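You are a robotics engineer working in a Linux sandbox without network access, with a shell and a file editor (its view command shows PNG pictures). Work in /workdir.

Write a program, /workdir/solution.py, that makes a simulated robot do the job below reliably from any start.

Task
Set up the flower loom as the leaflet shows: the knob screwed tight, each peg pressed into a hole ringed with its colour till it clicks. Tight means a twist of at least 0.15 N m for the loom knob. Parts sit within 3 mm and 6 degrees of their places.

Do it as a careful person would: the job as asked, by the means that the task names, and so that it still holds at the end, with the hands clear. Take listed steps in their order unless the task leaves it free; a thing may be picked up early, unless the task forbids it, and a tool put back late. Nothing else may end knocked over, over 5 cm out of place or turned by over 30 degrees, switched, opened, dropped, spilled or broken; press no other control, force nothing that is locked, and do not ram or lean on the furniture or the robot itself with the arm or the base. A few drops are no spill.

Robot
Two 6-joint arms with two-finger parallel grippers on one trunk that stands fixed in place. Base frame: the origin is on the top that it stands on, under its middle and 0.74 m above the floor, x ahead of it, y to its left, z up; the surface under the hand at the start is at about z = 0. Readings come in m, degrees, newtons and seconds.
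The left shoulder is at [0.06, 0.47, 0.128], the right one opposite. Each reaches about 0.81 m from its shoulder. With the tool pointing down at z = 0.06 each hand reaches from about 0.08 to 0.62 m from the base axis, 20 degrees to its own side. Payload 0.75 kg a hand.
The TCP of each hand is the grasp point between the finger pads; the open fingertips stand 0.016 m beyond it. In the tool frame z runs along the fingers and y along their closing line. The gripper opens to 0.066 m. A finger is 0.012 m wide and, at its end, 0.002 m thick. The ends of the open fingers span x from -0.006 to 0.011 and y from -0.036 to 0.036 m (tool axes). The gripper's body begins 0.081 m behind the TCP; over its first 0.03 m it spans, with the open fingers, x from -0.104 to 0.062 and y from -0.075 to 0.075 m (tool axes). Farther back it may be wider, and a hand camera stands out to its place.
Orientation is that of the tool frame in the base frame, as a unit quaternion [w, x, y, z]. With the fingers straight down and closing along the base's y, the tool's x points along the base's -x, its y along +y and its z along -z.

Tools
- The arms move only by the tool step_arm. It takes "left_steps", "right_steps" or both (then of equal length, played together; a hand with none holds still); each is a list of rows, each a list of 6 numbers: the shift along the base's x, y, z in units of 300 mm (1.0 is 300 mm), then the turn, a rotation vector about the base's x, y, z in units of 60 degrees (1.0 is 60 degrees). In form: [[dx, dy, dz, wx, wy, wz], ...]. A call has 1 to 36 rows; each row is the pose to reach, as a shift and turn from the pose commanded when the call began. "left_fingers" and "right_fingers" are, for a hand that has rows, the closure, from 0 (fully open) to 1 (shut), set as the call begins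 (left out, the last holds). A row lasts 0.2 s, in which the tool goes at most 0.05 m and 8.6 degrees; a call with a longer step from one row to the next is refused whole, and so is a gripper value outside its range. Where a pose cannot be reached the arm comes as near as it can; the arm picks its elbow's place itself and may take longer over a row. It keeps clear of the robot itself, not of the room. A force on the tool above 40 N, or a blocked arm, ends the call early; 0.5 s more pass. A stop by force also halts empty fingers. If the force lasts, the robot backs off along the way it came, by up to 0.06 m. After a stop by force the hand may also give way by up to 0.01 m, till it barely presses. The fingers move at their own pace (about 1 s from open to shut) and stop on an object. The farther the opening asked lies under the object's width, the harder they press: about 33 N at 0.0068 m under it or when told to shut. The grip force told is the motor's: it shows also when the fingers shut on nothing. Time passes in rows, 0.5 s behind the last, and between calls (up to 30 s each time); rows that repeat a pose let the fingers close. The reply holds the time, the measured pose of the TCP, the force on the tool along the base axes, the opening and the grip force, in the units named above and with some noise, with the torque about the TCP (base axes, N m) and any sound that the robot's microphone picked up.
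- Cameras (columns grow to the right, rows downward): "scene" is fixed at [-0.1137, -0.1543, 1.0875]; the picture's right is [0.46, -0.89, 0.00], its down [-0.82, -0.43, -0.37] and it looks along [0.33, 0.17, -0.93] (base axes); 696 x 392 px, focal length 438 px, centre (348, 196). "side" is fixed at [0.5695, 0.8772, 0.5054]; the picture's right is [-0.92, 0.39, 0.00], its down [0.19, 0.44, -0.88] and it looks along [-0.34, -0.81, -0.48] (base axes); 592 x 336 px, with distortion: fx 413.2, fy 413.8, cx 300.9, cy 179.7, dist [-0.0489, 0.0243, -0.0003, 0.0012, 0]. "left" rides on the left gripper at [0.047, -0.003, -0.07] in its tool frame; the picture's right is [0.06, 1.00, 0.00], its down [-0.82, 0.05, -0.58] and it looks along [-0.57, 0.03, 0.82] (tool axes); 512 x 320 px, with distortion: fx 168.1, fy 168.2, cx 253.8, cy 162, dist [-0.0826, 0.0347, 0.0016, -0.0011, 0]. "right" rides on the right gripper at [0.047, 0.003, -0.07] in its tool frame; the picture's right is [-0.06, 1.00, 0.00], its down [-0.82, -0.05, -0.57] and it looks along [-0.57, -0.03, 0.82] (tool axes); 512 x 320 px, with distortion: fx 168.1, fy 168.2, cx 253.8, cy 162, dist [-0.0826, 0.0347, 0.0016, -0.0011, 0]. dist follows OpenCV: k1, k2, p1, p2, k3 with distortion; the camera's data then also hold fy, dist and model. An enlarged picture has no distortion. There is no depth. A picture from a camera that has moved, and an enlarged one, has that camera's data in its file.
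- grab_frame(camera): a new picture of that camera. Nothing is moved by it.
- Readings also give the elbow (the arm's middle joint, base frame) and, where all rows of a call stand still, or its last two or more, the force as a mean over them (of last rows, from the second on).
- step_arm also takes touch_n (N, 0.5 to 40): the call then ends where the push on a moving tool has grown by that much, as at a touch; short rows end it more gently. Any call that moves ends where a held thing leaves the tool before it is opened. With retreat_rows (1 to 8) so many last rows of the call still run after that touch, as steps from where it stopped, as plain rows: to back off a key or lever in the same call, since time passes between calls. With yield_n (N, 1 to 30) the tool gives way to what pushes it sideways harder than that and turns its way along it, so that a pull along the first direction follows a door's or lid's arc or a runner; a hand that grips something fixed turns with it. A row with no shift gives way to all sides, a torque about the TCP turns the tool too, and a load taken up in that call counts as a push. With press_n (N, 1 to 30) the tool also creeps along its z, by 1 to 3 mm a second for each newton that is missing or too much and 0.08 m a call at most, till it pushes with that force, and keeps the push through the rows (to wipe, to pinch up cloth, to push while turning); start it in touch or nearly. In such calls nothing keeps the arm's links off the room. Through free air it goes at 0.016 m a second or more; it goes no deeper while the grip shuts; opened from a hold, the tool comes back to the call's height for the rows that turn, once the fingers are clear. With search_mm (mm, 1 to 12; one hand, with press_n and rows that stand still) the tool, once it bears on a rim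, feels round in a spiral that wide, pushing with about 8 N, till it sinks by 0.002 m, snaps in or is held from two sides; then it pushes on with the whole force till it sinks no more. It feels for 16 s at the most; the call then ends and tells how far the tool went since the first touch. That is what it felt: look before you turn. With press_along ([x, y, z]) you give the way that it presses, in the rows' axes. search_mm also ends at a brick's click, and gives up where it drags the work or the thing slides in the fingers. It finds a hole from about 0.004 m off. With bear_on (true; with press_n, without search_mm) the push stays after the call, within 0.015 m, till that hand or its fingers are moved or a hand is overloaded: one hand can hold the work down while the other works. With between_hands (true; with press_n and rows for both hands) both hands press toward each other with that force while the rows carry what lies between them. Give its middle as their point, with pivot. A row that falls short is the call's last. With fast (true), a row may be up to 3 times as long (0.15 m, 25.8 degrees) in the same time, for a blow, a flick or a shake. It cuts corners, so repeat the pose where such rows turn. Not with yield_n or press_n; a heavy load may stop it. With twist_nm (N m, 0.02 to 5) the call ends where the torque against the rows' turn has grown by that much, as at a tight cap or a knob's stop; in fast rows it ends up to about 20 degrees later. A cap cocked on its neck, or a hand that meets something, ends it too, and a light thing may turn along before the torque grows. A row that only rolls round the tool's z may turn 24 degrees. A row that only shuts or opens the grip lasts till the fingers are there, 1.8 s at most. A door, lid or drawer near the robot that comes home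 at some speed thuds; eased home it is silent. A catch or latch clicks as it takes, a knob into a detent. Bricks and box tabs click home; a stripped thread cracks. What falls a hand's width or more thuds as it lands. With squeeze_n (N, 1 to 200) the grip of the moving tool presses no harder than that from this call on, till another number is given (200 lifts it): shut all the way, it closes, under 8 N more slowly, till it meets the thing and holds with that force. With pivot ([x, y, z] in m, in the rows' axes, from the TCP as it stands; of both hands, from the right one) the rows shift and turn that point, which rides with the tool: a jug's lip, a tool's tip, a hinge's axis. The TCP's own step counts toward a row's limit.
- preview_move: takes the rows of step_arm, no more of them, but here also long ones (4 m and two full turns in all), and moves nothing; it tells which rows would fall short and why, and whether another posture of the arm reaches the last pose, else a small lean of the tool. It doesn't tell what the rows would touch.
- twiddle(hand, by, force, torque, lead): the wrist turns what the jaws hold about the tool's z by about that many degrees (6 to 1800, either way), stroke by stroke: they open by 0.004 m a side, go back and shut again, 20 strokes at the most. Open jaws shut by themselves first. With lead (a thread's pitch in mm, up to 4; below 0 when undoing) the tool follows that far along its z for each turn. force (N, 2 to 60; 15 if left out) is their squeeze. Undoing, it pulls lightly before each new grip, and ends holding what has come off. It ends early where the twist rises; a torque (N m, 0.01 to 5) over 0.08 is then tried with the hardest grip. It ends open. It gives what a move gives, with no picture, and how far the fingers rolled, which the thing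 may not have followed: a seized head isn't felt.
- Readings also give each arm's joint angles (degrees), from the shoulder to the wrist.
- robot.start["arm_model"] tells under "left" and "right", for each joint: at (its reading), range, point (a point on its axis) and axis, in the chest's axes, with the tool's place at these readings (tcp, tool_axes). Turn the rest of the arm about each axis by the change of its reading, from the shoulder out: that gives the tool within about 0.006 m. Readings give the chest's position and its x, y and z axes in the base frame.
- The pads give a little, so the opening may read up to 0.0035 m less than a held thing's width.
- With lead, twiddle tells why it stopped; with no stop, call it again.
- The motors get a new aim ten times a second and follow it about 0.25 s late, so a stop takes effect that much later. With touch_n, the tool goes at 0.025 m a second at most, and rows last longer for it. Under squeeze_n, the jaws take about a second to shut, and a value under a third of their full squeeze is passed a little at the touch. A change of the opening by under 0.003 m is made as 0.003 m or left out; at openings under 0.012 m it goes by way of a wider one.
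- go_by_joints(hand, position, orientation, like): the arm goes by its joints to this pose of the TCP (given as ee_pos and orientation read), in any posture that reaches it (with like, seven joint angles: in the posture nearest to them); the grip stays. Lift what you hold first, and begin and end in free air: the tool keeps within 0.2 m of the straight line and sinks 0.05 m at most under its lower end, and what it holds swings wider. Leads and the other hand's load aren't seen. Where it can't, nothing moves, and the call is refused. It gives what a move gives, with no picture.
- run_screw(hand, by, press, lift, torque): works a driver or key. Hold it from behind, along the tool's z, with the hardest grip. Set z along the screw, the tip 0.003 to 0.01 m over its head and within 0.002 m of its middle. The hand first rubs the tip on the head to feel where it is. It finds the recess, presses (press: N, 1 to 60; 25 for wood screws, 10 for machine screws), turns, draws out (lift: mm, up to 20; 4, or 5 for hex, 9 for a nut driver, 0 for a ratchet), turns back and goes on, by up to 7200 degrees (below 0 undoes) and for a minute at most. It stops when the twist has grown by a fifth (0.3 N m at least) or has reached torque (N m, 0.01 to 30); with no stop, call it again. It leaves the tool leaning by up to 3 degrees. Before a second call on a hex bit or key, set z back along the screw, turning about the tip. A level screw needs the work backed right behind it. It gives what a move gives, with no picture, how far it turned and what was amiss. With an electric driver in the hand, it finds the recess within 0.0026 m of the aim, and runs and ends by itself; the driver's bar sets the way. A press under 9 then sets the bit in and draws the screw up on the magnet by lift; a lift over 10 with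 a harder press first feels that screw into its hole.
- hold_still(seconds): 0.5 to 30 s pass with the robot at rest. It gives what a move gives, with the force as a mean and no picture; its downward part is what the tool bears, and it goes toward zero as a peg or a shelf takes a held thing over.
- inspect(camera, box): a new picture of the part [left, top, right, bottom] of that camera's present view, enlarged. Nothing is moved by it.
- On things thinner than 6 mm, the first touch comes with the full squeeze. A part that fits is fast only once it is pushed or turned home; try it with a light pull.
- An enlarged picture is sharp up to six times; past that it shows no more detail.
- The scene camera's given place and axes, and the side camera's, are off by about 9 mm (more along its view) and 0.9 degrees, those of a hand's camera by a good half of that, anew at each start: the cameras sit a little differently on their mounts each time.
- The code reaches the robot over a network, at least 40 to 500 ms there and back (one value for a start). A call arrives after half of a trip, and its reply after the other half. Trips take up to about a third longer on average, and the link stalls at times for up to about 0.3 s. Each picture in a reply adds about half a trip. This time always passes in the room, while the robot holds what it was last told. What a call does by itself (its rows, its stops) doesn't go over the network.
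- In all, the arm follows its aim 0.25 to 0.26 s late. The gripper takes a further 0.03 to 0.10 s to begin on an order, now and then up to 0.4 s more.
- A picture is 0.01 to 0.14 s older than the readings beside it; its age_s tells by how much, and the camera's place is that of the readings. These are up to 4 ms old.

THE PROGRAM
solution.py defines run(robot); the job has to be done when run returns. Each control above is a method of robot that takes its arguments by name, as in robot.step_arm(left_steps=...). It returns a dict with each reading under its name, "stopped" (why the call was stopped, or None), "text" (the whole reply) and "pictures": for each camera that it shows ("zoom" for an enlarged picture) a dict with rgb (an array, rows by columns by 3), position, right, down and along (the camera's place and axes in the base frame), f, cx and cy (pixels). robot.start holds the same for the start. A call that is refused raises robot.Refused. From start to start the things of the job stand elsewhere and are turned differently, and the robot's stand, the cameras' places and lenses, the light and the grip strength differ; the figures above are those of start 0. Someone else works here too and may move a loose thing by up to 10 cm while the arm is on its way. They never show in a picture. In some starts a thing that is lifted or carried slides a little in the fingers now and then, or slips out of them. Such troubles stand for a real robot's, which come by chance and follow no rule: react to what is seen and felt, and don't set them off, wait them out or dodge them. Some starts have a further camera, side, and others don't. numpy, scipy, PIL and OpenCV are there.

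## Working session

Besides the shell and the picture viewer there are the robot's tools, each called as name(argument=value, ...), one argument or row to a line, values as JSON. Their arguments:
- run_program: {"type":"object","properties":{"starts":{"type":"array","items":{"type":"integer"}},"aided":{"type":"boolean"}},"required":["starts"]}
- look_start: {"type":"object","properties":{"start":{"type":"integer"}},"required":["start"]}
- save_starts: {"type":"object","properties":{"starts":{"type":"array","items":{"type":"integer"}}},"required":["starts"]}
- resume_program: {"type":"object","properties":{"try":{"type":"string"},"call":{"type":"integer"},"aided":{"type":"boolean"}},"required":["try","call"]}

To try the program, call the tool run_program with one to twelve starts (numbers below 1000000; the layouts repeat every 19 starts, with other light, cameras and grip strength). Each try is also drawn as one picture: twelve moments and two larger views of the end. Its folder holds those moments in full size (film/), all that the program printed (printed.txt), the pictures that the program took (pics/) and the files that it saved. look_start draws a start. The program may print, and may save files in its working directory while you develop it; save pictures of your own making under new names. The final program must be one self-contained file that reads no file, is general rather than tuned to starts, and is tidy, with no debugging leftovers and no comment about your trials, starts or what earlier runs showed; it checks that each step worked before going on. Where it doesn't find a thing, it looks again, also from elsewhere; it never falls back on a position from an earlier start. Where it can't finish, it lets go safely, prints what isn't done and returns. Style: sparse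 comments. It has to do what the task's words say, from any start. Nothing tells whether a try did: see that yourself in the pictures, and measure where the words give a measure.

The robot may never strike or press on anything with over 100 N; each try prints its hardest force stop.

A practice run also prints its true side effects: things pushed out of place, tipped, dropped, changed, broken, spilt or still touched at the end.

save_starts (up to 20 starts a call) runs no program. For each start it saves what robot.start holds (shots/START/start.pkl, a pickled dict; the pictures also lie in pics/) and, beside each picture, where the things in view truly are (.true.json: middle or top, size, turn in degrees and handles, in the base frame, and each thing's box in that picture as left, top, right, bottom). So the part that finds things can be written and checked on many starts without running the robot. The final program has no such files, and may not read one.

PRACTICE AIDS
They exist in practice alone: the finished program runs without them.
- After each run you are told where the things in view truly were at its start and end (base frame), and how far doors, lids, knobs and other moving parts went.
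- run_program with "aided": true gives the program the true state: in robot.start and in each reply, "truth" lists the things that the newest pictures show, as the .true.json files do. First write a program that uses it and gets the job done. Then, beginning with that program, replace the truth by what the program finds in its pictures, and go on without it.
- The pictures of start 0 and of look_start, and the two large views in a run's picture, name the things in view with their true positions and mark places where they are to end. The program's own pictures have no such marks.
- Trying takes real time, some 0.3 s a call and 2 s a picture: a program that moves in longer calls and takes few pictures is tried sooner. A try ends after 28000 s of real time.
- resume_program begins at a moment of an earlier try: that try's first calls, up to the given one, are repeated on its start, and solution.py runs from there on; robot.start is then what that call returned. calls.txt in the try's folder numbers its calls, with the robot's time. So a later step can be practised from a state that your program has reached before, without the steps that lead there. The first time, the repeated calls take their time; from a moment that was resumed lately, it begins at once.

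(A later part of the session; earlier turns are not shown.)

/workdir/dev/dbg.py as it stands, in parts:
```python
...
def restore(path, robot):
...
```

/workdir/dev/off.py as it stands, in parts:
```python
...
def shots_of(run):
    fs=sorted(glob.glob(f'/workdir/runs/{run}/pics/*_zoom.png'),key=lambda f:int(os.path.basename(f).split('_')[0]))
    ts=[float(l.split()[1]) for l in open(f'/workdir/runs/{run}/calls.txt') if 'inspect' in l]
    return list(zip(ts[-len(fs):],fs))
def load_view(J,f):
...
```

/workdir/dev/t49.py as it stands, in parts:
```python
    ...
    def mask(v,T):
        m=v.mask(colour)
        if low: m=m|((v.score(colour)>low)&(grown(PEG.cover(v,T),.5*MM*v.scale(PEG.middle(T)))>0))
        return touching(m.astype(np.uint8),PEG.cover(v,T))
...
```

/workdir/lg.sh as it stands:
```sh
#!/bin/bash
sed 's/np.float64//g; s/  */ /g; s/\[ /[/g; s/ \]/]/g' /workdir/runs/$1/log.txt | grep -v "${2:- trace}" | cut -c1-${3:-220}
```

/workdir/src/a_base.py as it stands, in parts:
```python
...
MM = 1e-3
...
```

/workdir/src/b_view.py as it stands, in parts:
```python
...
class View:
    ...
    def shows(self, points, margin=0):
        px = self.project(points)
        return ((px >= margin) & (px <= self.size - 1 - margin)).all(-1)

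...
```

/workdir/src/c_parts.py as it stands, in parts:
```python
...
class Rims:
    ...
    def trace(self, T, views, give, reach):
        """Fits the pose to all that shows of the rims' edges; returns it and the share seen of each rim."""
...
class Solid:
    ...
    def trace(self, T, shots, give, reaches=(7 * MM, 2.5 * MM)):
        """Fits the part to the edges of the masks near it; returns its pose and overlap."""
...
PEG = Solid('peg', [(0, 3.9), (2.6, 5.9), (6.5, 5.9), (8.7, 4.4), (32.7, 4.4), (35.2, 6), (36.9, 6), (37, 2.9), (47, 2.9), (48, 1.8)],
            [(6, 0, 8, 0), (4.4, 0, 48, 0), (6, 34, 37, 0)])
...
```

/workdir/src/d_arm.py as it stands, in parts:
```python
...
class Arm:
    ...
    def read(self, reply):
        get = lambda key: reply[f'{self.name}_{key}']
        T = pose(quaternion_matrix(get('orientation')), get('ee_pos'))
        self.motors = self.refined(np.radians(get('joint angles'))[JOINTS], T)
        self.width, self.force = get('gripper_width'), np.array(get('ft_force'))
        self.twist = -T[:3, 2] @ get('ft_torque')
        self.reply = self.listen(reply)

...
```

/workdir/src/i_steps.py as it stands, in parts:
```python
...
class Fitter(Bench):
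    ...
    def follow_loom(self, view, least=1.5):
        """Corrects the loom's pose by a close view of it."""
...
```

```bash
cd /workdir && python3 dev/t45.py 043; python3 dev/t48.py 043 | tail -20; ./lg.sh 043_start26 | grep -n "seated\|press \|stands\|STEP make\|check " | tail -120 | cut -c1-150
```

```text
43_start20 820.3 purple w 10.4 sees [-1.6 -1.8 -4.6] [ 1.7  1.  -2.1] miss [0.1 0.2 0.5] prior [3.2 0.  6.6] fit [ 2.  -0.6  6.6] [ 0.7 -0.8  8.6] misses 0 at 4.17 True
43_start20 928.3 purple w 10.4 sees [1.7 3.7 0.2] [ 0.3  0.1 -0.4] miss [ 0.2  0.3 -0.7] prior [5.4 0.  7.8] fit [4.1 1.  9.1] [4.2 1.  9.2] misses 0 at 2.89 True
43_start20 1012.5 purple w 10.4 sees [4.4 3.6 0.2] [ 0.4  0.1 -0.5] miss [-2.  -0.3  0.2] prior [4.8 0.1 7.2] fit [4.  1.  8.1] [2.8 1.  9.8] misses 0 at 5.7 True
43_start20 1143.1 red    w 10.7 sees [-2.9 -2.2 -2.9] [ 3.8  2.  -5.4] miss [-0.3  0.1 -0.8] prior [3.6 0.  8. ] fit [ 1.3 -0.6 10. ] [ 1.4 -0.6  9.9] misses 0 at 3.9 True
43_start20 1224.9 red    w 10.4 sees [ 1.1 -0.3 -4.7] [ 0.3  0.1 -0.8] miss [0.2 0.1 0.3] prior [3.7 0.  7. ] fit [ 2.9 -0.5  6.8] [ 2.5 -0.5  7.4] misses 0 at 4.25 True
43_start20 1301.1 red    w 10.4 sees [3.3 3.3 1.3] [-2.1 -0.8  2.3] miss [ 0.2 -0.6 -0. ] prior [ 3.3 -0.   7.2] fit [3.  0.9 5.6] [2.5 0.8 6.4] misses 0 at 3.65 True
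43_start20 1374.5 red    w 10.7 sees [ 3.6  3.8 -0.4] [-0.2 -0.1 -0.1] miss [ 0.3 -0.1 -0.1] prior [ 2.8 -0.   7.1] fit [0.8 1.  8.7] [1.  1.  8.6] misses 0 at 5.13 True
43_start20 1517.6 teal   w 10.7 sees [3.4 2.9 1.1] [-2.6 -0.9  2.8] miss [-0.3  1.5 -0.2] prior [3.1 0.  7.8] fit [3.5 1.  5.5] [3.3 1.1 5.9] misses 0 at 3.37 True
43_start20 1596.6 teal   w 10.4 sees [2.  4.1 0. ] [-0.2 -0.  -0.4] miss [ 1.5 -1.1  0.5] prior [ 4.5 -0.1  6.7] fit [3.2 1.  7.9] [3.1 1.1 8. ] misses 0 at 5.68 True
43_start20 1675.2 teal   w 10.7 sees [-1.7 -1.9 -1.2] [ 2.5  1.3 -4.3] miss [-0.8 -0.1  0.2] prior [ 3.9 -0.   7.5] fit [ 3.2 -0.6  6.8] [ 3.5 -0.6  6.5] misses 0 at 2.84 True
43_start20 1752.0 yellow w 10.4 sees [ 1.9 -0.3 -4.3] [ 0.3  0.1 -1.3] miss [-0.2  0.1 -0.6] prior [4.6 0.1 7.5] fit [ 3.9 -0.6  6.9] [ 4.9 -0.5  5.2] misses 0 at 3.9 True
43_start20 1834.5 yellow w 10.7 sees [4.7 2.4 1. ] [-1.7 -0.7  1.5] miss [-0.9  0.2  1.5] prior [ 4.2 -0.   6.3] fit [4.1 1.1 4.5] [3.5 1.1 5.2] misses 0 at 3.6 True
43_start20 1924.7 yellow w 10.4 sees [3.3 3.6 1.2] [-1.6 -0.6  1.9] miss [0.2 0.3 0.7] prior [ 2.8 -0.1  6.6] fit [3.8 1.1 5.9] [3.3 1.2 6.7] misses 0 at 2.38 True
43_start20 2000.0 yellow w 10.4 sees [ 0.8 -0.3 -3.6] [ 0.9  0.5 -1.6] miss [-0.1  0.6  0.2] prior [4.5 0.  6.9] fit [ 3.5 -0.5  6.8] [ 3.7 -0.4  6.5] misses 0 at 4.2 True
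43_start22 673.1 purple w 10.6 sees [ 3.4  1.6 -3.3] [-0.1 -0.1 -0.2] miss [-0.5 -0.1 -0.4] prior [3.8 0.  7.8] fit [ 1.2  0.3 12.6] [3.5 0.4 8.7] misses 0 at 2.94 True
43_start22 758.7 purple w 10.4 sees [ 1.5  0.9 -1.1] [ 1.   0.4 -0.9] miss [ 0.6 -0.8  0.1] prior [ 2.5 -0.1  8.1] fit [ 1.3  0.3 11. ] [2.3 0.3 9.3] misses 0 at 3.19 True
43_start22 836.9 purple w 10.4 sees [-1.3 -4.5  0.6] [ 1.   0.8 -2.3] miss [1.2 0.4 0.4] prior [ 2.7 -0.1  7.2] fit [ 1.7 -0.4  6.8] [ 2.3 -0.4  5.9] misses 0 at 3.13 True
43_start22 908.2 red    w 10.4 sees [ 3.4 -0.7  0.3] [ 0.3  0.1 -0.2] miss [ 1.5 -0.3 -0.4] prior [ 3.4 -0.1  7.6] fit [3.3 0.3 9.7] [4.1 0.4 8.4] misses 0 at 3.51 True
43_start22 1020.6 red    w 10.4 sees [-0.7 -4.6  0. ] [ 1.7  0.9 -2.3] miss [ 1.4 -0.6  0.6] prior [ 2.2 -0.1  6.9] fit [ 0.4 -0.4  7.3] [ 0.5 -0.4  7.2] misses 0 at 3.69 True
43_start22 1103.0 red    w 10.6 sees [ 1.4  1.1 -0.1] [ 1.8  0.7 -2.7] miss [-0.2  1.3 -0.1] prior [4.3 0.1 7. ] fit [ 2.9  0.2 10.1] [4.4 0.4 7.7] misses 0 at 3.5 True
43_start22 1235.4 red    w 10.6 sees [ 0.2 -4.  -1.6] [ 1.2  0.8 -2.1] miss [-0.1 -0.3 -0.3] prior [4.5 0.1 7. ] fit [ 3.1 -0.3  7.5] [ 3.7 -0.3  6.5] misses 0 at 1.07 True
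43_start22 1307.3 teal   w 10.6 sees [-1.7 -3.7  1.3] [ 1.8  0.9 -2.5] miss [ 1.  -0.3  0. ] prior [ 4.1 -0.   7.1] fit [ 3.2 -0.4  6.9] [ 3.7 -0.4  6.2] misses 0 at -0.58 False
43_start22 1395.6 teal   w 10.6 sees [1.  0.1 2. ] [ 2.9  1.1 -4.9] miss [1.2 0.1 0.7] prior [2.  0.1 6.8] fit [-0.   0.3 11.4] [1.  0.5 9.9] misses 0 at 3.35 True
43_start22 1468.7 teal   w 10.4 sees [ 2.2  0.8 -0.1] [ 1.8  0.7 -2.3] miss [-1.8  0.2 -0.5] prior [ 5.  -0.1  8. ] fit [ 3.2  0.3 12. ] [ 4.3  0.4 10. ] misses 0 at 2.35 True
43_start22 1553.0 teal   w 10.6 sees [-1.9 -3.9 -0.3] [ 1.7  0.8 -1.7] miss [ 0.7 -0.1  0.7] prior [ 3.4 -0.1  6.5] fit [ 2.4 -0.4  7.6] [ 1.7 -0.4  8.3] misses 1 at 2.32 True
43_start22 1622.3 yellow w 10.4 sees [ 4.5  1.8 -3.4] [-0.9 -0.4  0.9] miss [-1.3 -0.6  0.1] prior [4.6 0.1 7.4] fit [5.2 0.4 6.6] [4.6 0.2 7.8] misses 0 at 3.11 True
43_start22 1727.0 yellow w 10.6 sees [ 1.  -3.8 -1.9] [-0.2  0.  -0.5] miss [ 1.  -0.2 -0. ] prior [ 4.2 -0.   7.2] fit [ 2.7 -0.3  7.2] [ 3.9 -0.3  5.2] misses 0 at 4.19 True
43_start22 1794.8 yellow w 10.6 sees [ 5.1  1.9 -3.4] [-0.5 -0.2  0.8] miss [-0.7 -0.6 -0.1] prior [3.8 0.  7.6] fit [4.6 0.4 7.3] [3.6 0.4 9.3] misses 0 at 3.73 True
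43_start22 1901.2 yellow w 10.6 sees [ 0.3 -4.2 -1.3] [ 1.9  0.8 -2.2] miss [ 0.5 -0.4 -0.4] prior [ 2.9 -0.   7.6] fit [ 2.2 -0.2  7.7] [ 3.8 -0.2  7.9] misses 0 at 3.34 True
43_start23 625.4 purple w 10.8 sees [-2.5 -0.6 -0.8] [-0.9 -0.3  0.4] miss [ 0.2 -0.2  0.2] prior [3.7 0.  7.2] fit [4.2 0.3 5.9] [3.7 0.4 6.8] misses 0 at 2.97 True
43_start23 698.7 purple w 10.5 sees [-2.4 -0.8  1.2] [-1.5 -0.7  2.9] miss [-0.  -0.1 -0.7] prior [ 3.7 -0.   7.7] fit [3.8 0.2 7.1] [2.  0.2 8.8] misses 0 at 4.57 True
43_start23 808.9 purple w 10.8 sees [-1.7 -2.7  0.3] [-0.7 -0.3  0.3] miss [ 0.9  0.6 -0.2] prior [2.5 0.1 7. ] fit [1.8 0.3 6.3] [1.9 0.4 6.1] misses 0 at 1.29 True
43_start23 880.5 purple w 10.8 sees [-2.9  0.7 -1.8] [ 0.9  0.3 -1.7] miss [-0.8  0.1 -0.6] prior [ 4.6 -0.   7.6] fit [4.2 0.2 7.9] [3.6 0.3 9.1] misses 0 at 5.76 True
43_start23 1007.4 red    w 10.8 sees [-2.7  0.5 -0.9] [ 1.1  0.3 -1.5] miss [0.2 0.1 0.1] prior [3.7 0.  7.4] fit [3.3 0.3 8.2] [3.3 0.3 8.1] misses 0 at 2.2 True
43_start23 1170.8 red    w 10.5 sees [-1.7 -0.9 -1.7] [-0.6 -0.2  1.2] miss [-0.4  0.7  0.1] prior [ 3.9 -0.1  7.3] fit [3.9 0.4 8.8] [4.3 0.2 8.1] misses 0 at 4.81 True
43_start23 1246.5 red    w 10.8 sees [-2.3 -1.1 -0.1] [-1.7 -0.8  1.9] miss [-0.5 -1.5  0.2] prior [ 4.1 -0.   7.5] fit [4.  0.4 6.3] [3.6 0.3 6.9] misses 0 at 3.28 True
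43_start23 1326.2 teal   w 10.3 sees [-4.4  0.2  1. ] [ 1.2  0.4 -2.6] miss [0.5 0.7 0.3] prior [ 2.7 -0.   6.8] fit [2.8 0.5 6.7] [2.  0.5 8. ] misses 0 at 2.09 True
43_start23 1401.7 teal   w 10.8 sees [-4.2 -2.   3.1] [-0.3 -0.1 -0.3] miss [ 0.6  0.2 -0.2] prior [3.7 0.1 7. ] fit [3.5 0.3 5.9] [3.6 0.3 5.9] misses 0 at 3.08 True
43_start23 1518.6 teal   w 10.8 sees [-2.6 -2.9  1. ] [ 0.1  0.  -0.6] miss [-0.1 -0.5 -0. ] prior [ 3.9 -0.1  7.7] fit [3.5 0.3 7.3] [2.9 0.2 8.2] misses 0 at 2.31 True
43_start23 1597.3 teal   w 10.8 sees [-2.5  0.7 -2.2] [-0.4 -0.2  0.1] miss [ 0.7  1.3 -0.5] prior [3.4 0.  7.8] fit [3.  0.4 8.8] [ 2.2  0.3 10.1] misses 0 at 3.7 True
43_start23 1668.7 yellow w 10.8 sees [-0.6 -0.   2.5] [-1.3 -0.6  1.9] miss [ 0.7 -0.5  0.6] prior [3.3 0.  6.6] fit [3.9 0.5 6.1] [3.9 0.5 6.2] misses 0 at 3.88 True
43_start23 1737.7 yellow w 10.5 sees [-2.1 -0.4  1.7] [ 0.4  0.2 -0.8] miss [ 0.3 -0.6  0.2] prior [2.8 0.  7. ] fit [1.6 0.4 7.7] [2.3 0.5 6.9] misses 0 at 6.04 True
43_start23 1821.1 yellow w 10.5 sees [-1.8  0.3 -1.9] [ 0.4  0.1 -0.3] miss [ 1.1 -0.3 -0.1] prior [3.5 0.  7.3] fit [3.3 0.3 7.2] [2.8 0.3 8.1] misses 0 at 3.93 True
43_start23 1898.3 yellow w 10.5 sees [-1.9  1.  -2.9] [-0.6 -0.2  0.8] miss [ 0.9 -0.4  0.4] prior [ 4.  -0.   6.8] fit [3.7 0.3 7.1] [3.  0.3 8.5] misses 0 at 2.29 True
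43_start25 683.0 purple w 10.6 sees [ 4.  -0.6  2.1] [ 0.5  0.2 -1.4] miss [-0.2 -0.2  0.3] prior [5.5 0.  7.1] fit [ 2.4  0.3 12. ] [ 3.1  0.4 10.2] misses 0 at -1.31 False
43_start25 770.2 purple w 10.4 sees [ 3.4  0.2 -4.5] [ 0.8  0.4 -1.4] miss [-0.4 -0.6 -0.3] prior [ 5.2 -0.1  7.9] fit [ 4.6 -0.5  8.6] [ 3.4 -0.7 10.6] misses 0 at 1.34 True
43_start25 841.2 purple w 10.6 sees [ 1.4 -0.2 -4.1] [ 0.6  0.3 -2. ] miss [-0.   0.3  0.5] prior [3.3 0.  6.7] fit [ 2.  -0.5  8.2] [ 1.5 -0.5  9.3] misses 0 at 3.89 True
43_start25 929.3 purple w 10.4 sees [2.2 0.5 2.6] [ 0.5  0.2 -0.8] miss [ 1.1 -0.6  0.4] prior [ 4.2 -0.   7.1] fit [ 1.9  0.1 10. ] [3.1 0.4 8.4] misses 0 at 4.5 True
43_start25 1032.2 red    w 10.6 sees [-1.8 -0.5  0.2] [ 3.4  1.6 -5.3] miss [1.5 1.8 0.2] prior [3.1 0.1 6.9] fit [ 0.9 -0.5  9.3] [ 0.7 -0.5  9.9] misses 0 at 2.51 True
43_start25 1097.4 red    w 10.6 sees [ 2.5 -0.3  2.8] [ 0.5  0.2 -0.8] miss [-1.1 -1.   0.1] prior [ 4.8 -0.   6.9] fit [ 2.   0.2 10.6] [3.6 0.3 8. ] misses 0 at 4.05 True
43_start25 1165.3 red    w 10.4 sees [ 0.1  0.2 -4.2] [ 1.5 -0.6 -2.2] miss [1.  0.1 1. ] prior [2.6 0.  7. ] fit [ 0.9 -0.5  8.3] [ 1.9 -0.5  6.8] misses 0 at 3.62 True
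43_start25 1230.2 red    w 10.6 sees [ 2.9 -0.7  3.1] [ 1.1  0.4 -1.2] miss [1.3 0.1 0.8] prior [ 2.2 -0.   6.6] fit [-1.   0.2 11. ] [1.2 0.4 8.1] misses 0 at 3.95 True
43_start25 1299.8 teal   w 10.4 sees [ 3.2 -0.6  3. ] [ 0.5  0.2 -0.7] miss [0.5 0.4 0.3] prior [ 2.9 -0.   7.3] fit [-0.   0.1 11.6] [1.7 0.4 9.1] misses 0 at 0.03 True
43_start25 1366.6 teal   w 10.4 sees [ 1.4 -0.  -4.2] [ 2.1  0.9 -3.8] miss [-0.7  0.8 -1.2] prior [3.7 0.  8.5] fit [ 1.8 -0.5 10.8] [-0.5 -0.7 14.6] misses 0 at 0.96 True
43_start25 1428.0 teal   w 10.4 sees [ 1.1 -1.2 -4.7] [ 0.7  0.3 -2.5] miss [ 0.  -0.1 -0.4] prior [3.4 0.  7.8] fit [ 1.9 -0.4  8.4] [ 0.5 -0.6 10.8] misses 0 at 2.14 True
43_start25 1496.3 teal   w 10.6 sees [ 2.  -0.1  2.4] [ 1.1  0.5 -1.5] miss [-0.2  0.3 -0. ] prior [3.4 0.  7. ] fit [-0.3  0.1 12. ] [ 2.8  0.3 10.5] misses 0 at 4.2 True
43_start25 1567.4 yellow w 10.6 sees [4.7 0.2 0.9] [-0.3 -0.2  0.6] miss [ 0.1 -0.3  0.4] prior [ 3.2 -0.1  6.9] fit [2.5 0.5 8.3] [2.5 0.3 8.4] misses 0 at 4.68 True
43_start25 1632.9 yellow w 10.4 sees [5.1 0.1 1.3] [-0.3 -0.2  0.5] miss [0.4 0.7 0.5] prior [3.7 0.  7. ] fit [3.5 0.6 6.9] [2.3 0.5 8.7] misses 0 at 4.47 True
43_start25 1698.1 yellow w 10.6 sees [ 3.1  0.4 -4.9] [ 1.   0.4 -2. ] miss [ 0.  -0.1 -0.2] prior [3.1 0.  7.3] fit [ 2.3 -0.4  8.8] [ 2.8 -0.5  8.2] misses 0 at 6.04 True
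43_start25 1800.3 yellow w 10.6 sees [ 0.4 -0.6 -1.3] [ 1.2  0.6 -3.5] miss [ 0.   0.3 -0.3] prior [3.2 0.1 7.6] fit [ 2.5 -0.5  6.7] [ 3.4 -0.5  5.5] misses 0 at -0.65 True
43_start26 675.0 purple w 10.4 sees [2.5 1.3 1.9] [ 0.4  0.1 -0.5] miss [ 0.6  0.7 -0.5] prior [ 4.7 -0.1  7.8] fit [ 3.   0.7 11. ] [ 2.7  0.6 10.9] misses 0 at 0.9 True
43_start26 761.2 purple w 10.8 sees [-1.9 -2.  -2.1] [ 1.5  0.8 -2.6] miss [ 0.8  1.6 -0.1] prior [4.1 0.1 7.6] fit [ 3.  -0.2  8.7] [ 1.8 -0.3 11.1] misses 0 at 1.0 False
43_start26 841.6 purple w 10.8 sees [1.8 2.1 1.5] [ 0.9  0.3 -1.3] miss [ 1.2  0.2 -0.1] prior [ 1.9 -0.   7. ] fit [-1.2  0.7 11.8] [0.2 0.7 9.8] misses 0 at 4.4 True
43_start26 917.5 purple w 10.8 sees [-3.1 -2.9 -0.9] [ 2.2  1.3 -3.9] miss [-0.1 -0.5 -0.8] prior [4.5 0.  8.4] fit [ 3.3 -0.3  8.6] [ 3.3 -0.2  8.8] misses 0 at 4.82 True
43_start26 986.0 red    w 10.4 sees [1.7 0.6 1.7] [-0.5 -0.1 -0.1] miss [-0.2 -1.   0.1] prior [ 3.6 -0.   7.2] fit [2.  0.5 9.2] [2.4 0.6 8.4] misses 0 at 1.18 True
43_start26 1055.4 red    w 10.8 sees [-3.9 -1.1 -1.8] [ 3.8 -1.6 -4.6] miss [ 0.2  1.  -0.4] prior [3.8 0.  7.3] fit [ 1.1 -0.3 10.6] [ 1.6 -0.2  9.6] misses 0 at 3.65 True
43_start26 1163.9 red    w 10.8 sees [-3.3 -3.4 -0.7] [ 2.2  1.3 -3.9] miss [-0.3  0.3 -0.3] prior [4.1 0.  8.6] fit [ 3.2 -0.3  9.1] [ 3.9 -0.4  8. ] misses 0 at 4.54 True
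43_start26 1245.8 red    w 10.8 sees [2.5 2.3 1.9] [ 0.1  0.  -0.5] miss [ 1.3 -0.2 -0.3] prior [ 2.7 -0.   7.8] fit [0.6 0.8 9.8] [1.1 0.6 9.2] misses 0 at 3.08 True
43_start26 1316.3 teal   w 10.4 sees [-3.4 -0.5 -1.7] [ 1.1 -0.5 -1.4] miss [-1.1  0.7  0.3] prior [4.9 0.1 6.9] fit [ 3.9 -0.3  7.3] [ 3.9 -0.4  7.4] misses 0 at 3.25 True
43_start26 1395.7 teal   w 10.4 sees [1.5 0.5 3. ] [ 0.3  0.1 -0.3] miss [-1.4 -1.3 -0.6] prior [ 5.4 -0.1  7.7] fit [ 4.1  0.7 11.6] [ 3.8  0.7 11.2] misses 0 at 0.9 True
43_start26 1462.4 teal   w 10.4 sees [-3.8 -1.  -2. ] [ 3.2 -1.4 -4.9] miss [-0.3  0.1 -0.5] prior [3.2 0.  7.9] fit [ 0.9 -0.3 10.7] [ 1.1 -0.3 10.4] misses 0 at 3.95 True
43_start26 1526.7 teal   w 10.8 sees [2.  1.8 1.8] [ 0.3  0.1 -0.6] miss [ 0.2 -0.2  0.1] prior [4.5 0.1 7.5] fit [ 2.1  0.7 12. ] [2.9 0.7 9.2] misses 0 at 4.81 True
43_start26 1662.2 yellow w 10.8 sees [4.1 1.7 0.6] [-1.6 -0.7  2.2] miss [ 1.2 -0.4  0.3] prior [2.2 0.  7. ] fit [1.5 0.6 8.1] [1.9 0.7 7.8] misses 0 at 4.26 True
43_start26 1730.2 yellow w 10.4 sees [4.  1.3 0.4] [-1.9 -0.8  2.3] miss [ 0.2 -0.9 -0.5] prior [3.5 0.  7.9] fit [2.4 0.7 6.7] [3.5 0.7 5.2] misses 0 at None True
43_start26 1798.0 yellow w 10.8 sees [-2.8 -0.2 -1.7] [ 1.9 -0.8 -3.6] miss [-0.2  0.2  0.5] prior [5.1 0.  6.8] fit [ 3.2 -0.3  7.8] [ 4.1 -0.1  6.4] misses 0 at 3.94 True
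43_start27 644.2 purple w 10.6 sees [-0.8 -0.5 -1.8] [-0.3 -0.1  0.2] miss [0.4 0.2 0.3] prior [3.5 0.  6.9] fit [2.8 0.1 7.9] [1.9 0.1 9.4] misses 0 at 4.3 True
43_start27 741.0 purple w 10.6 sees [-1.5 -1.1  3.3] [ 0.9  0.6 -2.5] miss [-0.  -0.5  0.1] prior [4.4 0.  7.2] fit [ 3.6 -0.2  9.4] [ 3.  -0.3 10.5] misses 1 at 2.96 True
43_start27 816.2 purple w 10.6 sees [-1.6 -1.3  1.7] [ 0.3  0.1 -0.9] miss [-0.5  0.4 -0.1] prior [4.1 0.  7.4] fit [ 3.8 -0.2  8.8] [ 4.2 -0.1  8.2] misses 0 at 4.89 True
43_start27 889.8 purple w 10.6 sees [-3.2  1.5 -3.1] [-0.1 -0.1 -0.2] miss [2.4 0.5 1.2] prior [0.7 0.  6.8] fit [0.3 0.1 7.8] [-0.9  0.   9.5] misses 0 at None True
43_start27 964.8 red    w 10.3 sees [-1.7 -0.9  2.8] [ 1.1  0.7 -3. ] miss [ 0.1 -0.6  0.3] prior [ 4.4 -0.   7.4] fit [ 3.7 -0.2  8.1] [4.3 0.1 7.3] misses 0 at 4.98 True
43_start27 1043.5 red    w 10.6 sees [-0.2 -0.6 -0.8] [-1.  -0.4  1.7] miss [ 0.3 -0.4 -0.3] prior [ 3.  -0.1  7.7] fit [3.5 0.  8.3] [ 3.4 -0.1  8.4] misses 0 at 3.28 True
43_start27 1131.7 red    w 10.6 sees [-1.3  0.1 -2. ] [ 0.7  0.2 -0.8] miss [ 1.4 -0.8 -0.1] prior [3.4 0.  7.1] fit [ 2.3 -0.   8.6] [1.9 0.  9.1] misses 1 at 3.29 True
43_start27 1204.3 red    w 10.3 sees [-2.4 -2.3  1.8] [ 0.2  0.1 -1.5] miss [ 0.6 -0.1  0.7] prior [ 3.7 -0.   7.3] fit [ 3.  -0.1  7.3] [ 2.6 -0.3  7.8] misses 0 at 1.99 True
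43_start27 1287.0 teal   w 10.6 sees [-3.  -2.3  2.5] [ 0.9  0.5 -2.9] miss [ 0.3  0.  -0.2] prior [ 4.  -0.   7.4] fit [ 3.8 -0.2  8. ] [ 3.7 -0.1  8.3] misses 0 at 3.57 True
43_start27 1368.8 teal   w 10.3 sees [-1.7 -1.   2. ] [ 0.1  0.  -0.7] miss [0.6 0.5 0.3] prior [4.3 0.1 7.1] fit [ 3.8 -0.   7.5] [3.9 0.  7.5] misses 0 at 3.91 True
43_start27 1439.8 teal   w 10.6 sees [-2.5  0.2 -1.9] [ 0.3  0.1 -0.8] miss [0.8 0.2 1.1] prior [ 2.4 -0.1  6.3] fit [1.7 0.1 7.8] [1.  0.1 9.1] misses 0 at 3.99 True
43_start27 1569.3 teal   w 10.6 sees [ 0.3  0.2 -1.4] [ 1.3  0.1 -0.8] miss [0.1 0.2 0. ] prior [2.8 0.  7.3] fit [ 1.1 -0.3 10.1] [2.1 0.2 8.3] misses 1 at 1.85 True
43_start27 1638.3 yellow w 10.6 sees [-0.1  0.2 -3. ] [-0.8 -0.3  0.9] miss [0.5 0.3 0. ] prior [2.8 0.1 7.5] fit [3.  0.  7.8] [ 2.5 -0.   8.6] misses 0 at 4.12 True
43_start27 1717.5 yellow w 10.6 sees [-2.1 -1.5  2. ] [ 0.5  0.4 -0.6] miss [ 0.4 -1.3  0.1] prior [3.1 0.  7.3] fit [ 3.8 -0.1  6.6] [ 4.  -0.1  6.3] misses 0 at 5.25 True
43_start27 1791.2 yellow w 10.6 sees [-0.8 -0.3  0.1] [-0.1 -0.1  0. ] miss [-0.3 -0.5  0.4] prior [4.8 0.  6.9] fit [ 4.3 -0.1  6.9] [ 4.4 -0.1  6.7] misses 0 at 2.21 True
43_start27 1867.0 yellow w 10.6 sees [ 0.6 -1.1 -3. ] [-2.3 -1.   2.7] miss [-0.2  0.2  0.1] prior [ 3.1 -0.   7.5] fit [3.6 0.1 6.5] [2.9 0.1 7.6] misses 0 at 3.62 True
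84
true mean 7.6 sd 1.22 err 0.0 0.0
prior mean 7.3 sd 0.47 err -0.31 1.16
fit0 mean 8.3 sd 1.8 err 0.69 1.37
fit1 mean 8.18 sd 1.62 err 0.58 1.09
used mean 7.72 sd 0.99 err 0.11 0.79
view1 only mean 8.23 sd 2.05 err 0.63 2.1
[ 0.08  0.15  0.44  0.   -0.27  3.89] 0.6362106546163241
043_start20 0.3 0.8 -0.2 0.7 | 043_start22 -0.6 0.5 1.7 1.6 | 043_start23 -0.0 0.9 -0.1 0.7 | 043_start25 -0.2 0.9 1.2 1.5 | 043_start26 -0.2 0.5 1.6 1.1 | 043_start27 -0.0 0.7 0.1 0.7 | 60: 441.4 press 2 [-0.7 -0.3 -0.5] [-0.9 -1.8 5.9] 26.8 
80: 606.7 STEP press in purple peg 1
94: 669.8 press 2 [0.3 0.1 -0.9] [2.8 -3.1 7.2] 10.8 
96: 672.4 press 4 [-0.2 0.7 -0.6] [0.6 -0.3 6.8] 10.8 
98: 675.0 press 7 [-0.6 1. -0.2] [-0.6 4.1 11.] 10.8 heard: snap
99: 675.0 seated disc 2 True True
101: 679.2 STEP press in purple peg 2
115: 750.9 press 2 [-1. -0.1 0.9] [3. 4.7 6.3] 10.8 
117: 753.3 press 4 [-1.4 -0.8 1.8] [-2.2 -2.5 7.3] 10.8 
119: 755.9 press 7 [-1.1 -0.9 2.] [0.2 0.1 12.4] 10.8 
121: 758.5 press 10 [-1.2 -1.4 0.2] [0.2 -0.4 11.4] 10.8 
123: 761.2 press 13 [-1.7 -2.4 -2.1] [3.4 6.5 17.9] 10.8 
124: 761.2 seated disc 4 True False
125: 761.2 stands [0.2 -0.2 -1.6] [-0.9 1. -100.]
127: 765.6 STEP make purple peg 2 click
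129: 767.1 check disc 4 [100.]
130: 775.4 press 5 [0.7 -1. 0.] [0.1 0.6 8.6] 0.0 heard: snap
132: 778.8 STEP press in purple peg 3
146: 836.6 press 2 [-1.1 1.3 0.5] [-3.5 5. 6.1] 10.8 
148: 839.0 press 4 [-0.2 0.4 1.9] [0.3 0.9 8.6] 10.8 
150: 841.6 press 7 [-0.9 1.1 -1.3] [4. -4.8 13.6] 10.8 heard: snap
151: 841.6 seated disc 0 True True
153: 845.9 STEP press in purple peg 4
167: 914.9 press 2 [-0. -0.5 -0.8] [1.1 0.9 5.] 10.8 
169: 917.5 press 4 [-0.7 -1. -1.9] [-5.3 -5.6 4.5] 10.8 heard: snap
170: 917.5 seated disc 6 True True
172: 921.7 STEP press in red peg 1
186: 980.8 press 2 [-0.2 -0.1 -0.4] [-0.3 1.7 5.6] 10.4 
188: 983.4 press 4 [-0.2 0.3 -0.2] [2.2 -0.3 7.4] 10.4 
190: 986.0 press 7 [-0.5 0.7 -0.6] [3.5 -4.5 13.1] 10.4 heard: snap
191: 986.0 seated disc 1 True True
193: 990.8 STEP press in red peg 2
207:1050.2 press 2 [-0.4 -1.5 0.3] [-4.4 -7.2 4.] 10.8 
209:1052.8 press 4 [-0.1 -1. 0.3] [2. 3.3 7.8] 10.8 
211:1055.4 press 7 [-0.6 -1. -0.2] [0.5 1.1 11.1] 10.8 heard: snap
212:1055.4 seated disc 3 True True
214:1059.7 STEP press in red peg 3
218:1090.0 STEP press in red peg 3
232:1161.2 press 2 [-0.2 0.5 -0.5] [-0.6 -0.2 6.6] 10.8 
234:1163.9 press 4 [-0.8 -0.5 -2.1] [3.2 4.8 8.5] 10.8 heard: snap
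235:1163.9 seated disc 5 True True
237:1168.1 STEP press in red peg 4
241:1182.1 STEP press in red peg 4
255:1240.5 press 2 [-0.4 0.4 -0.1] [-1.6 1.9 4.6] 10.8 
257:1243.2 press 4 [-0.2 0.4 0.5] [-4.7 4.5 6.6] 10.8 
259:1245.8 press 7 [-0.3 0.6 -0.4] [3.4 -5.6 13.] 10.8 heard: snap
260:1245.8 seated disc 7 True True
262:1250.0 STEP press in teal peg 1
276:1308.6 press 2 [-0.5 0.6 0.9] [2. 0.8 5.1] 10.4 
278:1311.0 press 4 [-1. -0.3 0.6] [0.3 -0.6 10.4] 10.4 
280:1313.7 press 7 [-1.1 -0.6 2.1] [2.4 2.8 15.6] 10.4 
282:1316.3 press 10 [-1.4 -0.7 -1.4] [1.3 1.8 11.9] 10.4 heard: snap
283:1316.3 seated ring 6 True True
285:1320.5 STEP press in teal peg 2
299:1390.5 press 2 [-0.8 0. -0.1] [1.5 -3.6 6.2] 10.4 
301:1393.1 press 4 [-0.6 -0.1 -0.9] [-0.6 0.8 5.9] 10.4 
303:1395.7 press 7 [-0.6 -0. -0.9] [3.3 -3.5 10.6] 10.4 heard: snap
304:1395.7 seated ring 4 True True
306:1399.9 STEP press in teal peg 3
320:1459.8 press 2 [-0.8 -0.5 -1.] [1.8 1.4 8.] 10.8 
322:1462.4 press 4 [-0.4 -0.2 -1.2] [1.7 1.7 7.7] 10.8 heard: snap
323:1462.4 seated ring 0 True True
325:1467.0 STEP press in teal peg 4
339:1524.0 press 2 [-0.7 1. 0.3] [-6. 5. 2.8] 10.8 
341:1526.7 press 4 [-0.3 0.7 -2.2] [2.9 -3.9 10.2] 10.8 heard: snap
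342:1526.7 seated ring 2 True True
344:1531.1 STEP press in yellow peg 1
354:1568.3 press 2 [-0.2 0.5 -0.3] [4.6 -3.1 6.1] 10.4 
356:1570.9 press 4 [-0.3 0.8 1.4] [-0.8 0.3 9.7] 10.4 
358:1573.5 press 7 [-0.1 1.2 2.] [3.6 -4.6 15.] 10.4 
360:1576.2 press 10 [-0.7 1.6 1.2] [-1. 1.2 14.9] 10.4 
362:1578.6 press 13 [-2.3 3.1 -7.] [5.2 -5.3 12.2] 8.0 
363:1578.6 seated ring 3 True False
364:1578.6 stands [-0.2 0.1 0.5] [0.5 -0.3 -100.]
366:1583.0 STEP make yellow peg 1 click
368:1584.9 check ring 3 [100.]
369:1595.7 press 5 [-0.9 -1.2 1.] [-0.7 -0.7 10.2] 0.0 heard: snap
371:1599.1 STEP press in yellow peg 2
385:1657.2 press 2 [0.3 -0. 0.6] [1.5 -2.3 6.7] 10.8 
387:1659.6 press 4 [0.4 -0.6 1.5] [4. -6.4 7.7] 10.4 
389:1662.2 press 7 [-0.7 1.1 -1.2] [-0.4 2.6 8.5] 10.4 heard: snap
390:1662.2 seated ring 5 True True
392:1666.5 STEP press in yellow peg 3
406:1730.2 press 2 [-0.5 0.6 -3.3] [7.8 -8.1 8.5] 10.4 heard: snap
407:1730.2 seated ring 1 True True
409:1734.4 STEP press in yellow peg 4
423:1793.0 press 2 [-0.1 0.4 0.2] [0.6 2.7 6.4] 10.8 
425:1795.4 press 4 [-0.1 0.1 1.4] [-1.5 -1.4 8.7] 10.8 
427:1798.0 press 7 [-1. -1.4 -1.4] [0.2 -0.7 10.3] 10.8 heard: snap
428:1798.0 seated ring 7 True True
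430:1802.3 STEP check the pegs
432:1811.2 check disc 2 [100. 100.]
433:1811.2 check disc 4 [100. 100.]
434:1811.2 check disc 0 [100. 100.]
435:1811.2 check disc 6 [100. 100.]
436:1811.2 check disc 1 [100. 100.]
437:1811.2 check disc 3 [100. 100.]
438:1811.2 check disc 5 [100. 100.]
439:1811.2 check disc 7 [100. 100.]
440:1811.2 check ring 6 []
441:1811.2 check ring 4 [100. 100.]
442:1811.2 check ring 0 [100. 100.]
443:1811.2 check ring 2 [100. 100.]
444:1811.2 check ring 3 [100. 100.]
445:1811.2 check ring 5 [100. 100.]
446:1811.2 check ring 1 [100. 100.]
447:1811.2 check ring 7 [100. 100.]
```

```bash
cd /workdir && ls runs/043_start26 | head -40; cat runs/043_start26/printed.txt | cut -c1-3000; cat dev/t43.py; cat dev/off.py
```

```text
calls.txt
check_the_pegs.pkl
disc.pkl
film
film.png
knob.pkl
log.txt
look_round_136.pkl
make_purple2_click.pkl
make_yellow1_click.pkl
pics
printed.txt
purple1.pkl
purple2.pkl
purple3.pkl
purple4.pkl
red1.pkl
red2.pkl
red3.pkl
red4.pkl
red4_1182.pkl
ring.pkl
screw_the_knob_tight.pkl
solution.py
teal1.pkl
teal2.pkl
teal3.pkl
teal4.pkl
yellow1.pkl
yellow2.pkl
yellow3.pkl
yellow4.pkl
Could not put on the disc this time: the disc does not go into its place.
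Could not press in red peg 3 this time: a red peg is not where it should be.
The loom is set up.
from off import *
import copy
J = restore('/workdir/runs/041_start12/red2.pkl', None)
hole = [h for h in J.seated if h[1]==5 and h[0].name=='disc'][0]
J2=copy.copy(J); J2.arms=[J.arms[1]]
for t,f in shots_of('041_start12'):
    if 1064<t<1106:
        v=load_view(J2,f); J.follow_loom(v)
        for h,peg in J.seated.items():
            T,o=PEG.trace(peg.T,[(v,v.mask(peg.colour))],(.3*MM,.3*MM,5*MM,.01,.01),(5*MM,2*MM))
            print(t,h[0].name,h[1],peg.colour,(T-peg.T)[:3,3]*1e3,o)
import sys,glob,pickle,types
src=''.join(open(f).read() for f in sorted(glob.glob('/workdir/src/*.py')))
exec(compile(src,'/workdir/solution.py','exec'),globals())
from PIL import Image
exec(open('/workdir/dev/dbg.py').read(),globals())
def note(*a): print(*[np.round(x,2) if isinstance(x,(float,np.floating)) else x for x in a])
np.set_printoptions(suppress=True,linewidth=200,precision=2)
def arms_of(start):
    r=types.SimpleNamespace(start=start); return {h:Arm(r,h) for h in('left','right')}
def vload(d,A=None):
    a=A[d['arm']] if A and d['arm'] else None
    return View(d,d['T'],a,d['q'])
def M(ims,f,c,scale=1):
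    ims=[cv2.resize(i,None,fx=scale,fy=scale,interpolation=cv2.INTER_AREA) for i in ims]
    h=max(i.shape[0] for i in ims); w=max(i.shape[1] for i in ims)
    ims=[np.pad(i,((0,h-i.shape[0]),(0,w-i.shape[1]),(0,0))) for i in ims]
    while len(ims)%c: ims.append(ims[0]*0)
    Image.fromarray(np.vstack([np.hstack(ims[k:k+c]) for k in range(0,len(ims),c)])).save('/workdir/v/'+f+'.png')
import json,os
def shots_of(run):
    fs=sorted(glob.glob(f'/workdir/runs/{run}/pics/*_zoom.png'),key=lambda f:int(os.path.basename(f).split('_')[0]))
    ts=[float(l.split()[1]) for l in open(f'/workdir/runs/{run}/calls.txt') if 'inspect' in l]
    return list(zip(ts[-len(fs):],fs))
def load_view(J,f):
    d=json.load(open(f[:-4]+'.json')); d['rgb']=np.array(Image.open(f).convert('RGB'))
    C=camera_pose(d); best=None
    arm=[a for a in J.arms if a.name==d.get('camera',d.get('of',''))]
    for a in arm or J.arms:
        T=C@inv(a.given_mount); q=a.ik(T,0)
        if q is None: continue
        for _ in range(3): q=a.polished(q,T)
        c=a.side*T[1,3]
        if best is None or c>best[0]: best=(c,a,q)
    _,a,q=best
    v=View(d,a.fk(q+a.offset)@a.mount,a,q); v.balance(a.tint); return v
def times(run,pat):
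    return [float(l.split()[0]) for l in open(f'/workdir/runs/{run}/log.txt') if pat in l]
def draw(im,v,pts,c,closed=True):
    cv2.polylines(im,[np.round(v.project(pts)*8).astype(np.int32)],closed,c,1,cv2.LINE_AA,3)
```

```bash
cd /workdir/dev && cat > t51.py <<'E'
from off import *
run=sys.argv[1]
J = restore(f'/workdir/runs/{run}/check_the_pegs.pkl', None)
for h,p in J.seated.items(): print(h[0].name,h[1],p.colour,p.middle*1e3,p.clicked,p.presses)
E
python3 t51.py 043_start26; cd ..; grep -n "snap" runs/043_start26/calls.txt | head -3; head -3 runs/043_start26/calls.txt | cut -c1-200; ./lg.sh 043_start26 | sed -n '100,131p' | cut -c1-200
```

```text
disc 2 purple [332.83  35.46  57.06] True 0
disc 4 purple [345.9  -23.96  57.04] True 1
disc 0 purple [392.08  48.54  57.05] True 0
disc 6 purple [405.17 -10.87  57.03] True 0
disc 1 red [359.75  54.29  57.06] True 0
disc 3 red [327.08   3.01  57.05] True 0
disc 5 red [378.26 -29.72  57.03] True 0
disc 7 red [410.94  21.54  57.03] True 0
ring 6 teal [307.47 -30.71  57.05] True 0
ring 4 teal [325.97  73.71  57.08] True 0
ring 0 teal [411.74 -49.32  57.01] True 0
ring 2 teal [430.19  55.11  57.04] True 0
ring 3 yellow [381.9   86.08  57.06] True 1
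ring 5 yellow [295.15  25.37  57.07] True 0
ring 1 yellow [442.55  -0.99  57.02] True 0
ring 7 yellow [355.8  -61.64  57.03] True 0
1 0.8 s go_by_joints
2 3.9 s step_arm
3 4.7 s go_by_joints
 679.2 saved purple1 call 362
 679.2 STEP press in purple peg 2
 685.0 pegs purple [246.8 222.9 12.] [-90.7 -42.1 -1.1] teal [279.8 219.1 11.8] [97.5 22.3 -1.2] before 2
 685.0 plan purple shaft 14.0 -0.09 [2.6 2.1 0.7 -0.1 40.] tool z [15.9 29.5 -94.2]
 692.6 hover [-0.6 -0.3 -0.1] [-90.9 -41.7 -1.5]
 701.6 take peg [0.4 -0. -1.1] width 8.0 [0.4 0.7 -0.8]
 714.8 peg in hand left [23.2 -0. 18.2] [-96.6 0.1 -25.8] -> [22.7 0.8 18.9] [-96.7 -0.7 -25.3] across 0.64
 720.9 taker sees [-1.9 -2. -2.1] [-1.4 1.8 100.]
 724.2 taker sees [1.5 0.8 -2.6] [-0.7 -0.3 100.]
 731.5 take peg [0.8 1.6 -0.1] width 10.8 [-1.1 0.4 -0.1]
 734.7 peg in hand right [4.1 0.1 7.6] [26.2 -0.3 96.5] -> [3. -0.2 8.7] [26.5 -0.1 96.4] across 0.55
 737.4 follow [-0.7 -0.8 2.8 -0.1 0.2 -0.6]
 739.5 follow [0. 0.3 0.2 0. 0. 0.]
 739.5 peg in hand right [3.3 -0.1 7.7] [26.5 -0.1 96.4] -> [1.8 -0.3 11.1] [29. -0.1 95.7] across 0.12
 748.5 feel [-0.1 1.5 8.1] [2.9 2.8 6.7] 
 750.9 press 2 [-1. -0.1 0.9] [3. 4.7 6.3] 10.8 
 750.9 at 6.0
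 753.3 press 4 [-1.4 -0.8 1.8] [-2.2 -2.5 7.3] 10.8 
 753.3 at 4.82
 755.9 press 7 [-1.1 -0.9 2.] [0.2 0.1 12.4] 10.8 
 755.9 at 3.81
 758.5 press 10 [-1.2 -1.4 0.2] [0.2 -0.4 11.4] 10.8 
 758.5 at 1.0
 761.2 press 13 [-1.7 -2.4 -2.1] [3.4 6.5 17.9] 10.8 
 761.2 seated disc 4 True False
 761.2 stands [0.2 -0.2 -1.6] [-0.9 1. -100.]
 765.6 saved purple2 call 410
 765.6 STEP make purple peg 2 click
 767.1 follow [-0.2 -0.9 0. -0. -0. 0.2]
 767.1 check disc 4 [100.]
 775.4 press 5 [0.7 -1. 0.] [0.1 0.6 8.6] 0.0 heard: snap
 778.8 saved make_purple2_click call 418
```

```bash
cd /workdir/dev && cat > t51.py <<'E'
from off import *
import copy
run=sys.argv[1]; t0,t1=float(sys.argv[2]),float(sys.argv[3])
J = restore(f'/workdir/runs/{run}/check_the_pegs.pkl', None)
def note(*a): pass
import off; off.note=note
res={}
for t,f in shots_of(run):
    if t0<t<t1:
        v=load_view(J,f)
        try: J.follow_loom(v)
        except Failed: continue
        row=[]
        for h,peg in J.seated.items():
            if not v.shows(peg.T[:3,3],10): row.append('  -  '); continue
            T,o=PEG.trace(peg.T,[(v,v.mask(peg.colour))],(.3*MM,.3*MM,5*MM,.01,.01),(5*MM,2*MM))
            row.append('%5.1f'%((T-peg.T)[2,3]*1e3) if o>.7 else '  .  ')
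        print('%6.1f'%t,v.arm.name[0],*row)
print(' '*8,*['%5s'%(h[0].name[0]+str(h[1])) for h in J.seated])
E
python3 t51.py 043_start26 1640 1900
```

```text
1648.8 l  -1.2   .     .     .    -0.3  -1.2   .    -0.7   .    -1.8   -    -0.4   -     .     .     -  
1651.0 l  -0.7   -     -     -    -0.2   .     -     -     -    -0.9   -     -     -     0.9   -     -  
1719.0 l   -     -     -     1.4   -     -    -0.7  -1.1   -     -    -1.3   -     -     -     .     -  
1721.2 l   -     -     -     0.7   -     -     -    -2.6   -     -    -2.3   -     -     -    -1.7   -  
1761.2 l   -     -     -     -     -     -     -     -     -     -     -     -     -     .     -     -  
1782.1 r   .     3.7   .     .     .     2.2   .     .    -1.9   .     .     .     .     .     .     .  
1784.3 r   -     .     -     .     -     .     .     -     0.6   -     .     -     -     -     -     .  
1808.9 l   0.0   .     .     .     .     0.0   .     .     -     .     .     .     .     .     .     -  
1811.3 l   .     .     .     .     .     0.0   .     .     .     .     -     .     .     .     .     -  
            d2    d4    d0    d6    d1    d3    d5    d7    r6    r4    r0    r2    r3    r5    r1    r7
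```

```bash
cd /workdir && cat dev/pk.py; python3 dev/pk.py 2 1.0 043_start26:1718-1722,1808-1812; ./lg.sh 043_start26 | sed -n '153,172p' | cut -c1-200
```

```text
import sys
from off import *
# pk.py cols scale RUN:t,t,t ...
ims=[]
for a in sys.argv[3:]:
    run,ts=a.split(':'); S=shots_of(run)
    for t in ts.split(','):
        if '-' in t: sel=[s for s in S if float(t.split('-')[0])<=s[0]<=float(t.split('-')[1])]
        else: sel=[min(S,key=lambda s:abs(s[0]-float(t)))]
        for s,f in sel:
            im=np.array(Image.open(f).convert('RGB')); cv2.putText(im,f'{run[4:]} {s}',(5,15),0,.5,(255,255,0)); ims.append(im)
M(ims,'a',int(sys.argv[1]),float(sys.argv[2]))
 845.9 STEP press in purple peg 4
 852.1 pegs purple [163.7 212.1 6.1] [-46.7 88.4 1.2] before 1
 852.1 plan purple shaft 24.0 3.31 [7.6 40. 38.4 0.3 14.5] tool z [11.6 -21.9 -96.9]
 860.2 hover [-0.5 0.6 -0.1] [-46.8 88.4 1.]
 867.5 take peg [0.9 0.6 -0.7] width 8.4 [1.3 -3.7 -0.5]
 881.0 peg in hand left [22.7 0.2 16.5] [-96.4 -1. -26.5] -> [22.9 1. 17.3] [-97.2 -1.5 -23.5] across 0.95
 886.8 taker sees [-3.1 -2.9 -0.9] [-0.7 2.1 100.]
 890.2 taker sees [2.2 1.3 -3.9] [-0.7 -0.9 100.]
 897.3 take peg [-0.1 -0.5 -0.8] width 10.8 [-1.6 0.1 -0.9]
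 900.7 peg in hand right [4.5 0. 8.4] [26.3 -0.1 96.5] -> [3.3 -0.3 8.6] [26.1 0.1 96.5] across 1.04
 904.3 follow [-1.1 0.1 3.2 -0. 0.2 0.3]
 906.4 follow [0.1 0.2 0.1 -0. -0.1 0.]
 906.4 peg in hand right [3.5 -0.3 8.1] [26.1 0.1 96.5] -> [3.3 -0.2 8.8] [26. -0.5 96.5] across 0.22
 912.5 feel [1.2 0.2 8.6] [-0.2 -1.1 2.4] 
 914.9 press 2 [-0. -0.5 -0.8] [1.1 0.9 5.] 10.8 
 914.9 at 4.82
 917.5 press 4 [-0.7 -1. -1.9] [-5.3 -5.6 4.5] 10.8 heard: snap
 917.5 seated disc 6 True True
 921.7 saved purple4 call 494
 921.7 STEP press in red peg 1
```

View /workdir/v/a.png

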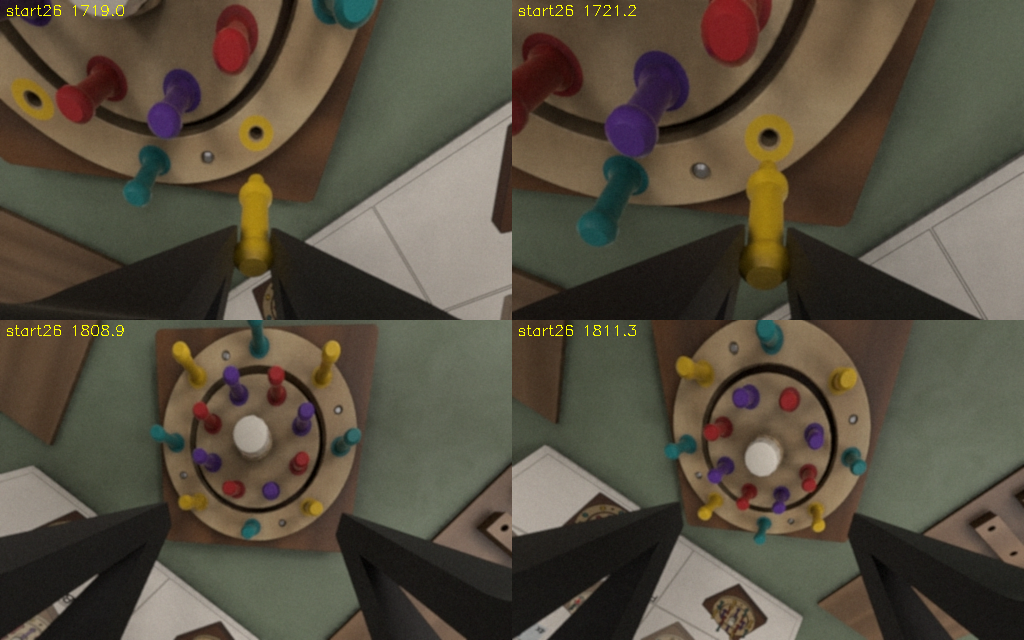

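```bash
cd /workdir && sed -n '484,496p' runs/043_start26/calls.txt | cut -c1-200; python3 - <<'E'
import json,glob
f=sorted(glob.glob('/workdir/shots/0/pics/*scene*true.json')+glob.glob('/workdir/shots/0/*scene*true.json'))
print(f); print(open(f[0]).read()[:700])
E
cat dev/x_home.py
```

```text
484 906.4 s step_arm
485 906.5 s inspect
486 908.2 s step_arm
487 909.2 s step_arm
488 910.8 s step_arm
489 912.5 s step_arm
490 914.9 s step_arm
491 917.5 s step_arm
492 918.7 s step_arm
493 920.1 s step_arm
494 921.7 s step_arm
495 925.6 s step_arm
496 925.8 s inspect
['/workdir/shots/0/pics/000_scene.true.json']
{"time_s": 0.0, "things": [{"name": "loom base", "centre": [0.306, 0.009, 0.035], "size": [0.196, 0.196, 0.07], "yaw": -107.0, "tilt": 0, "foot_top_z": [0.0, 0.07], "box": [322, 141, 426, 239]}, {"name": "loom ring", "centre": [0.418, 0.292, 0.013], "size": [0.176, 0.176, 0.014], "yaw": 171.0, "tilt": 0, "foot_top_z": [0.006, 0.02], "box": [272, 93, 334, 142]}, {"name": "loom disc", "centre": [0.4, -0.213, 0.021], "size": [0.112, 0.112, 0.03], "yaw": -15.0, "tilt": 0, "foot_top_z": [0.006, 0.036], "box": [443, 176, 486, 217]}, {"name": "loom knob", "centre": [0.462, -0.316, 0.016], "size": [0.028, 0.028, 0.02], "yaw": 44.0, "tilt": 0, "foot_top_z": [0.006, 0.026], "box": [510, 188, 517, 197]
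_push = Pegger.push_in
def _soft(self, arm, T):
    pin = apply(arm.grip, UP * PEG.length)
    height = lambda: (apply(arm.T, pin) - apply(T, pin))[2]
    if len(self.seated) % 2 == 0: return _push(self, arm, T)
    arm.line_up(shifted(T, UP * (PIN + 4 * MM)), -UP, MM, pin)
    arm.line(shifted(T, UP * (PIN - 4 * MM)), .03)
    for k in range(3):
        if height() < 4.5 * MM or height() > 10.2 * MM: break
        self.press(arm, shifted(T, UP * max(height() - 3 * MM, 0)), 1 + k)
    return height() < 5.5 * MM
Pegger.push_in = _soft
```

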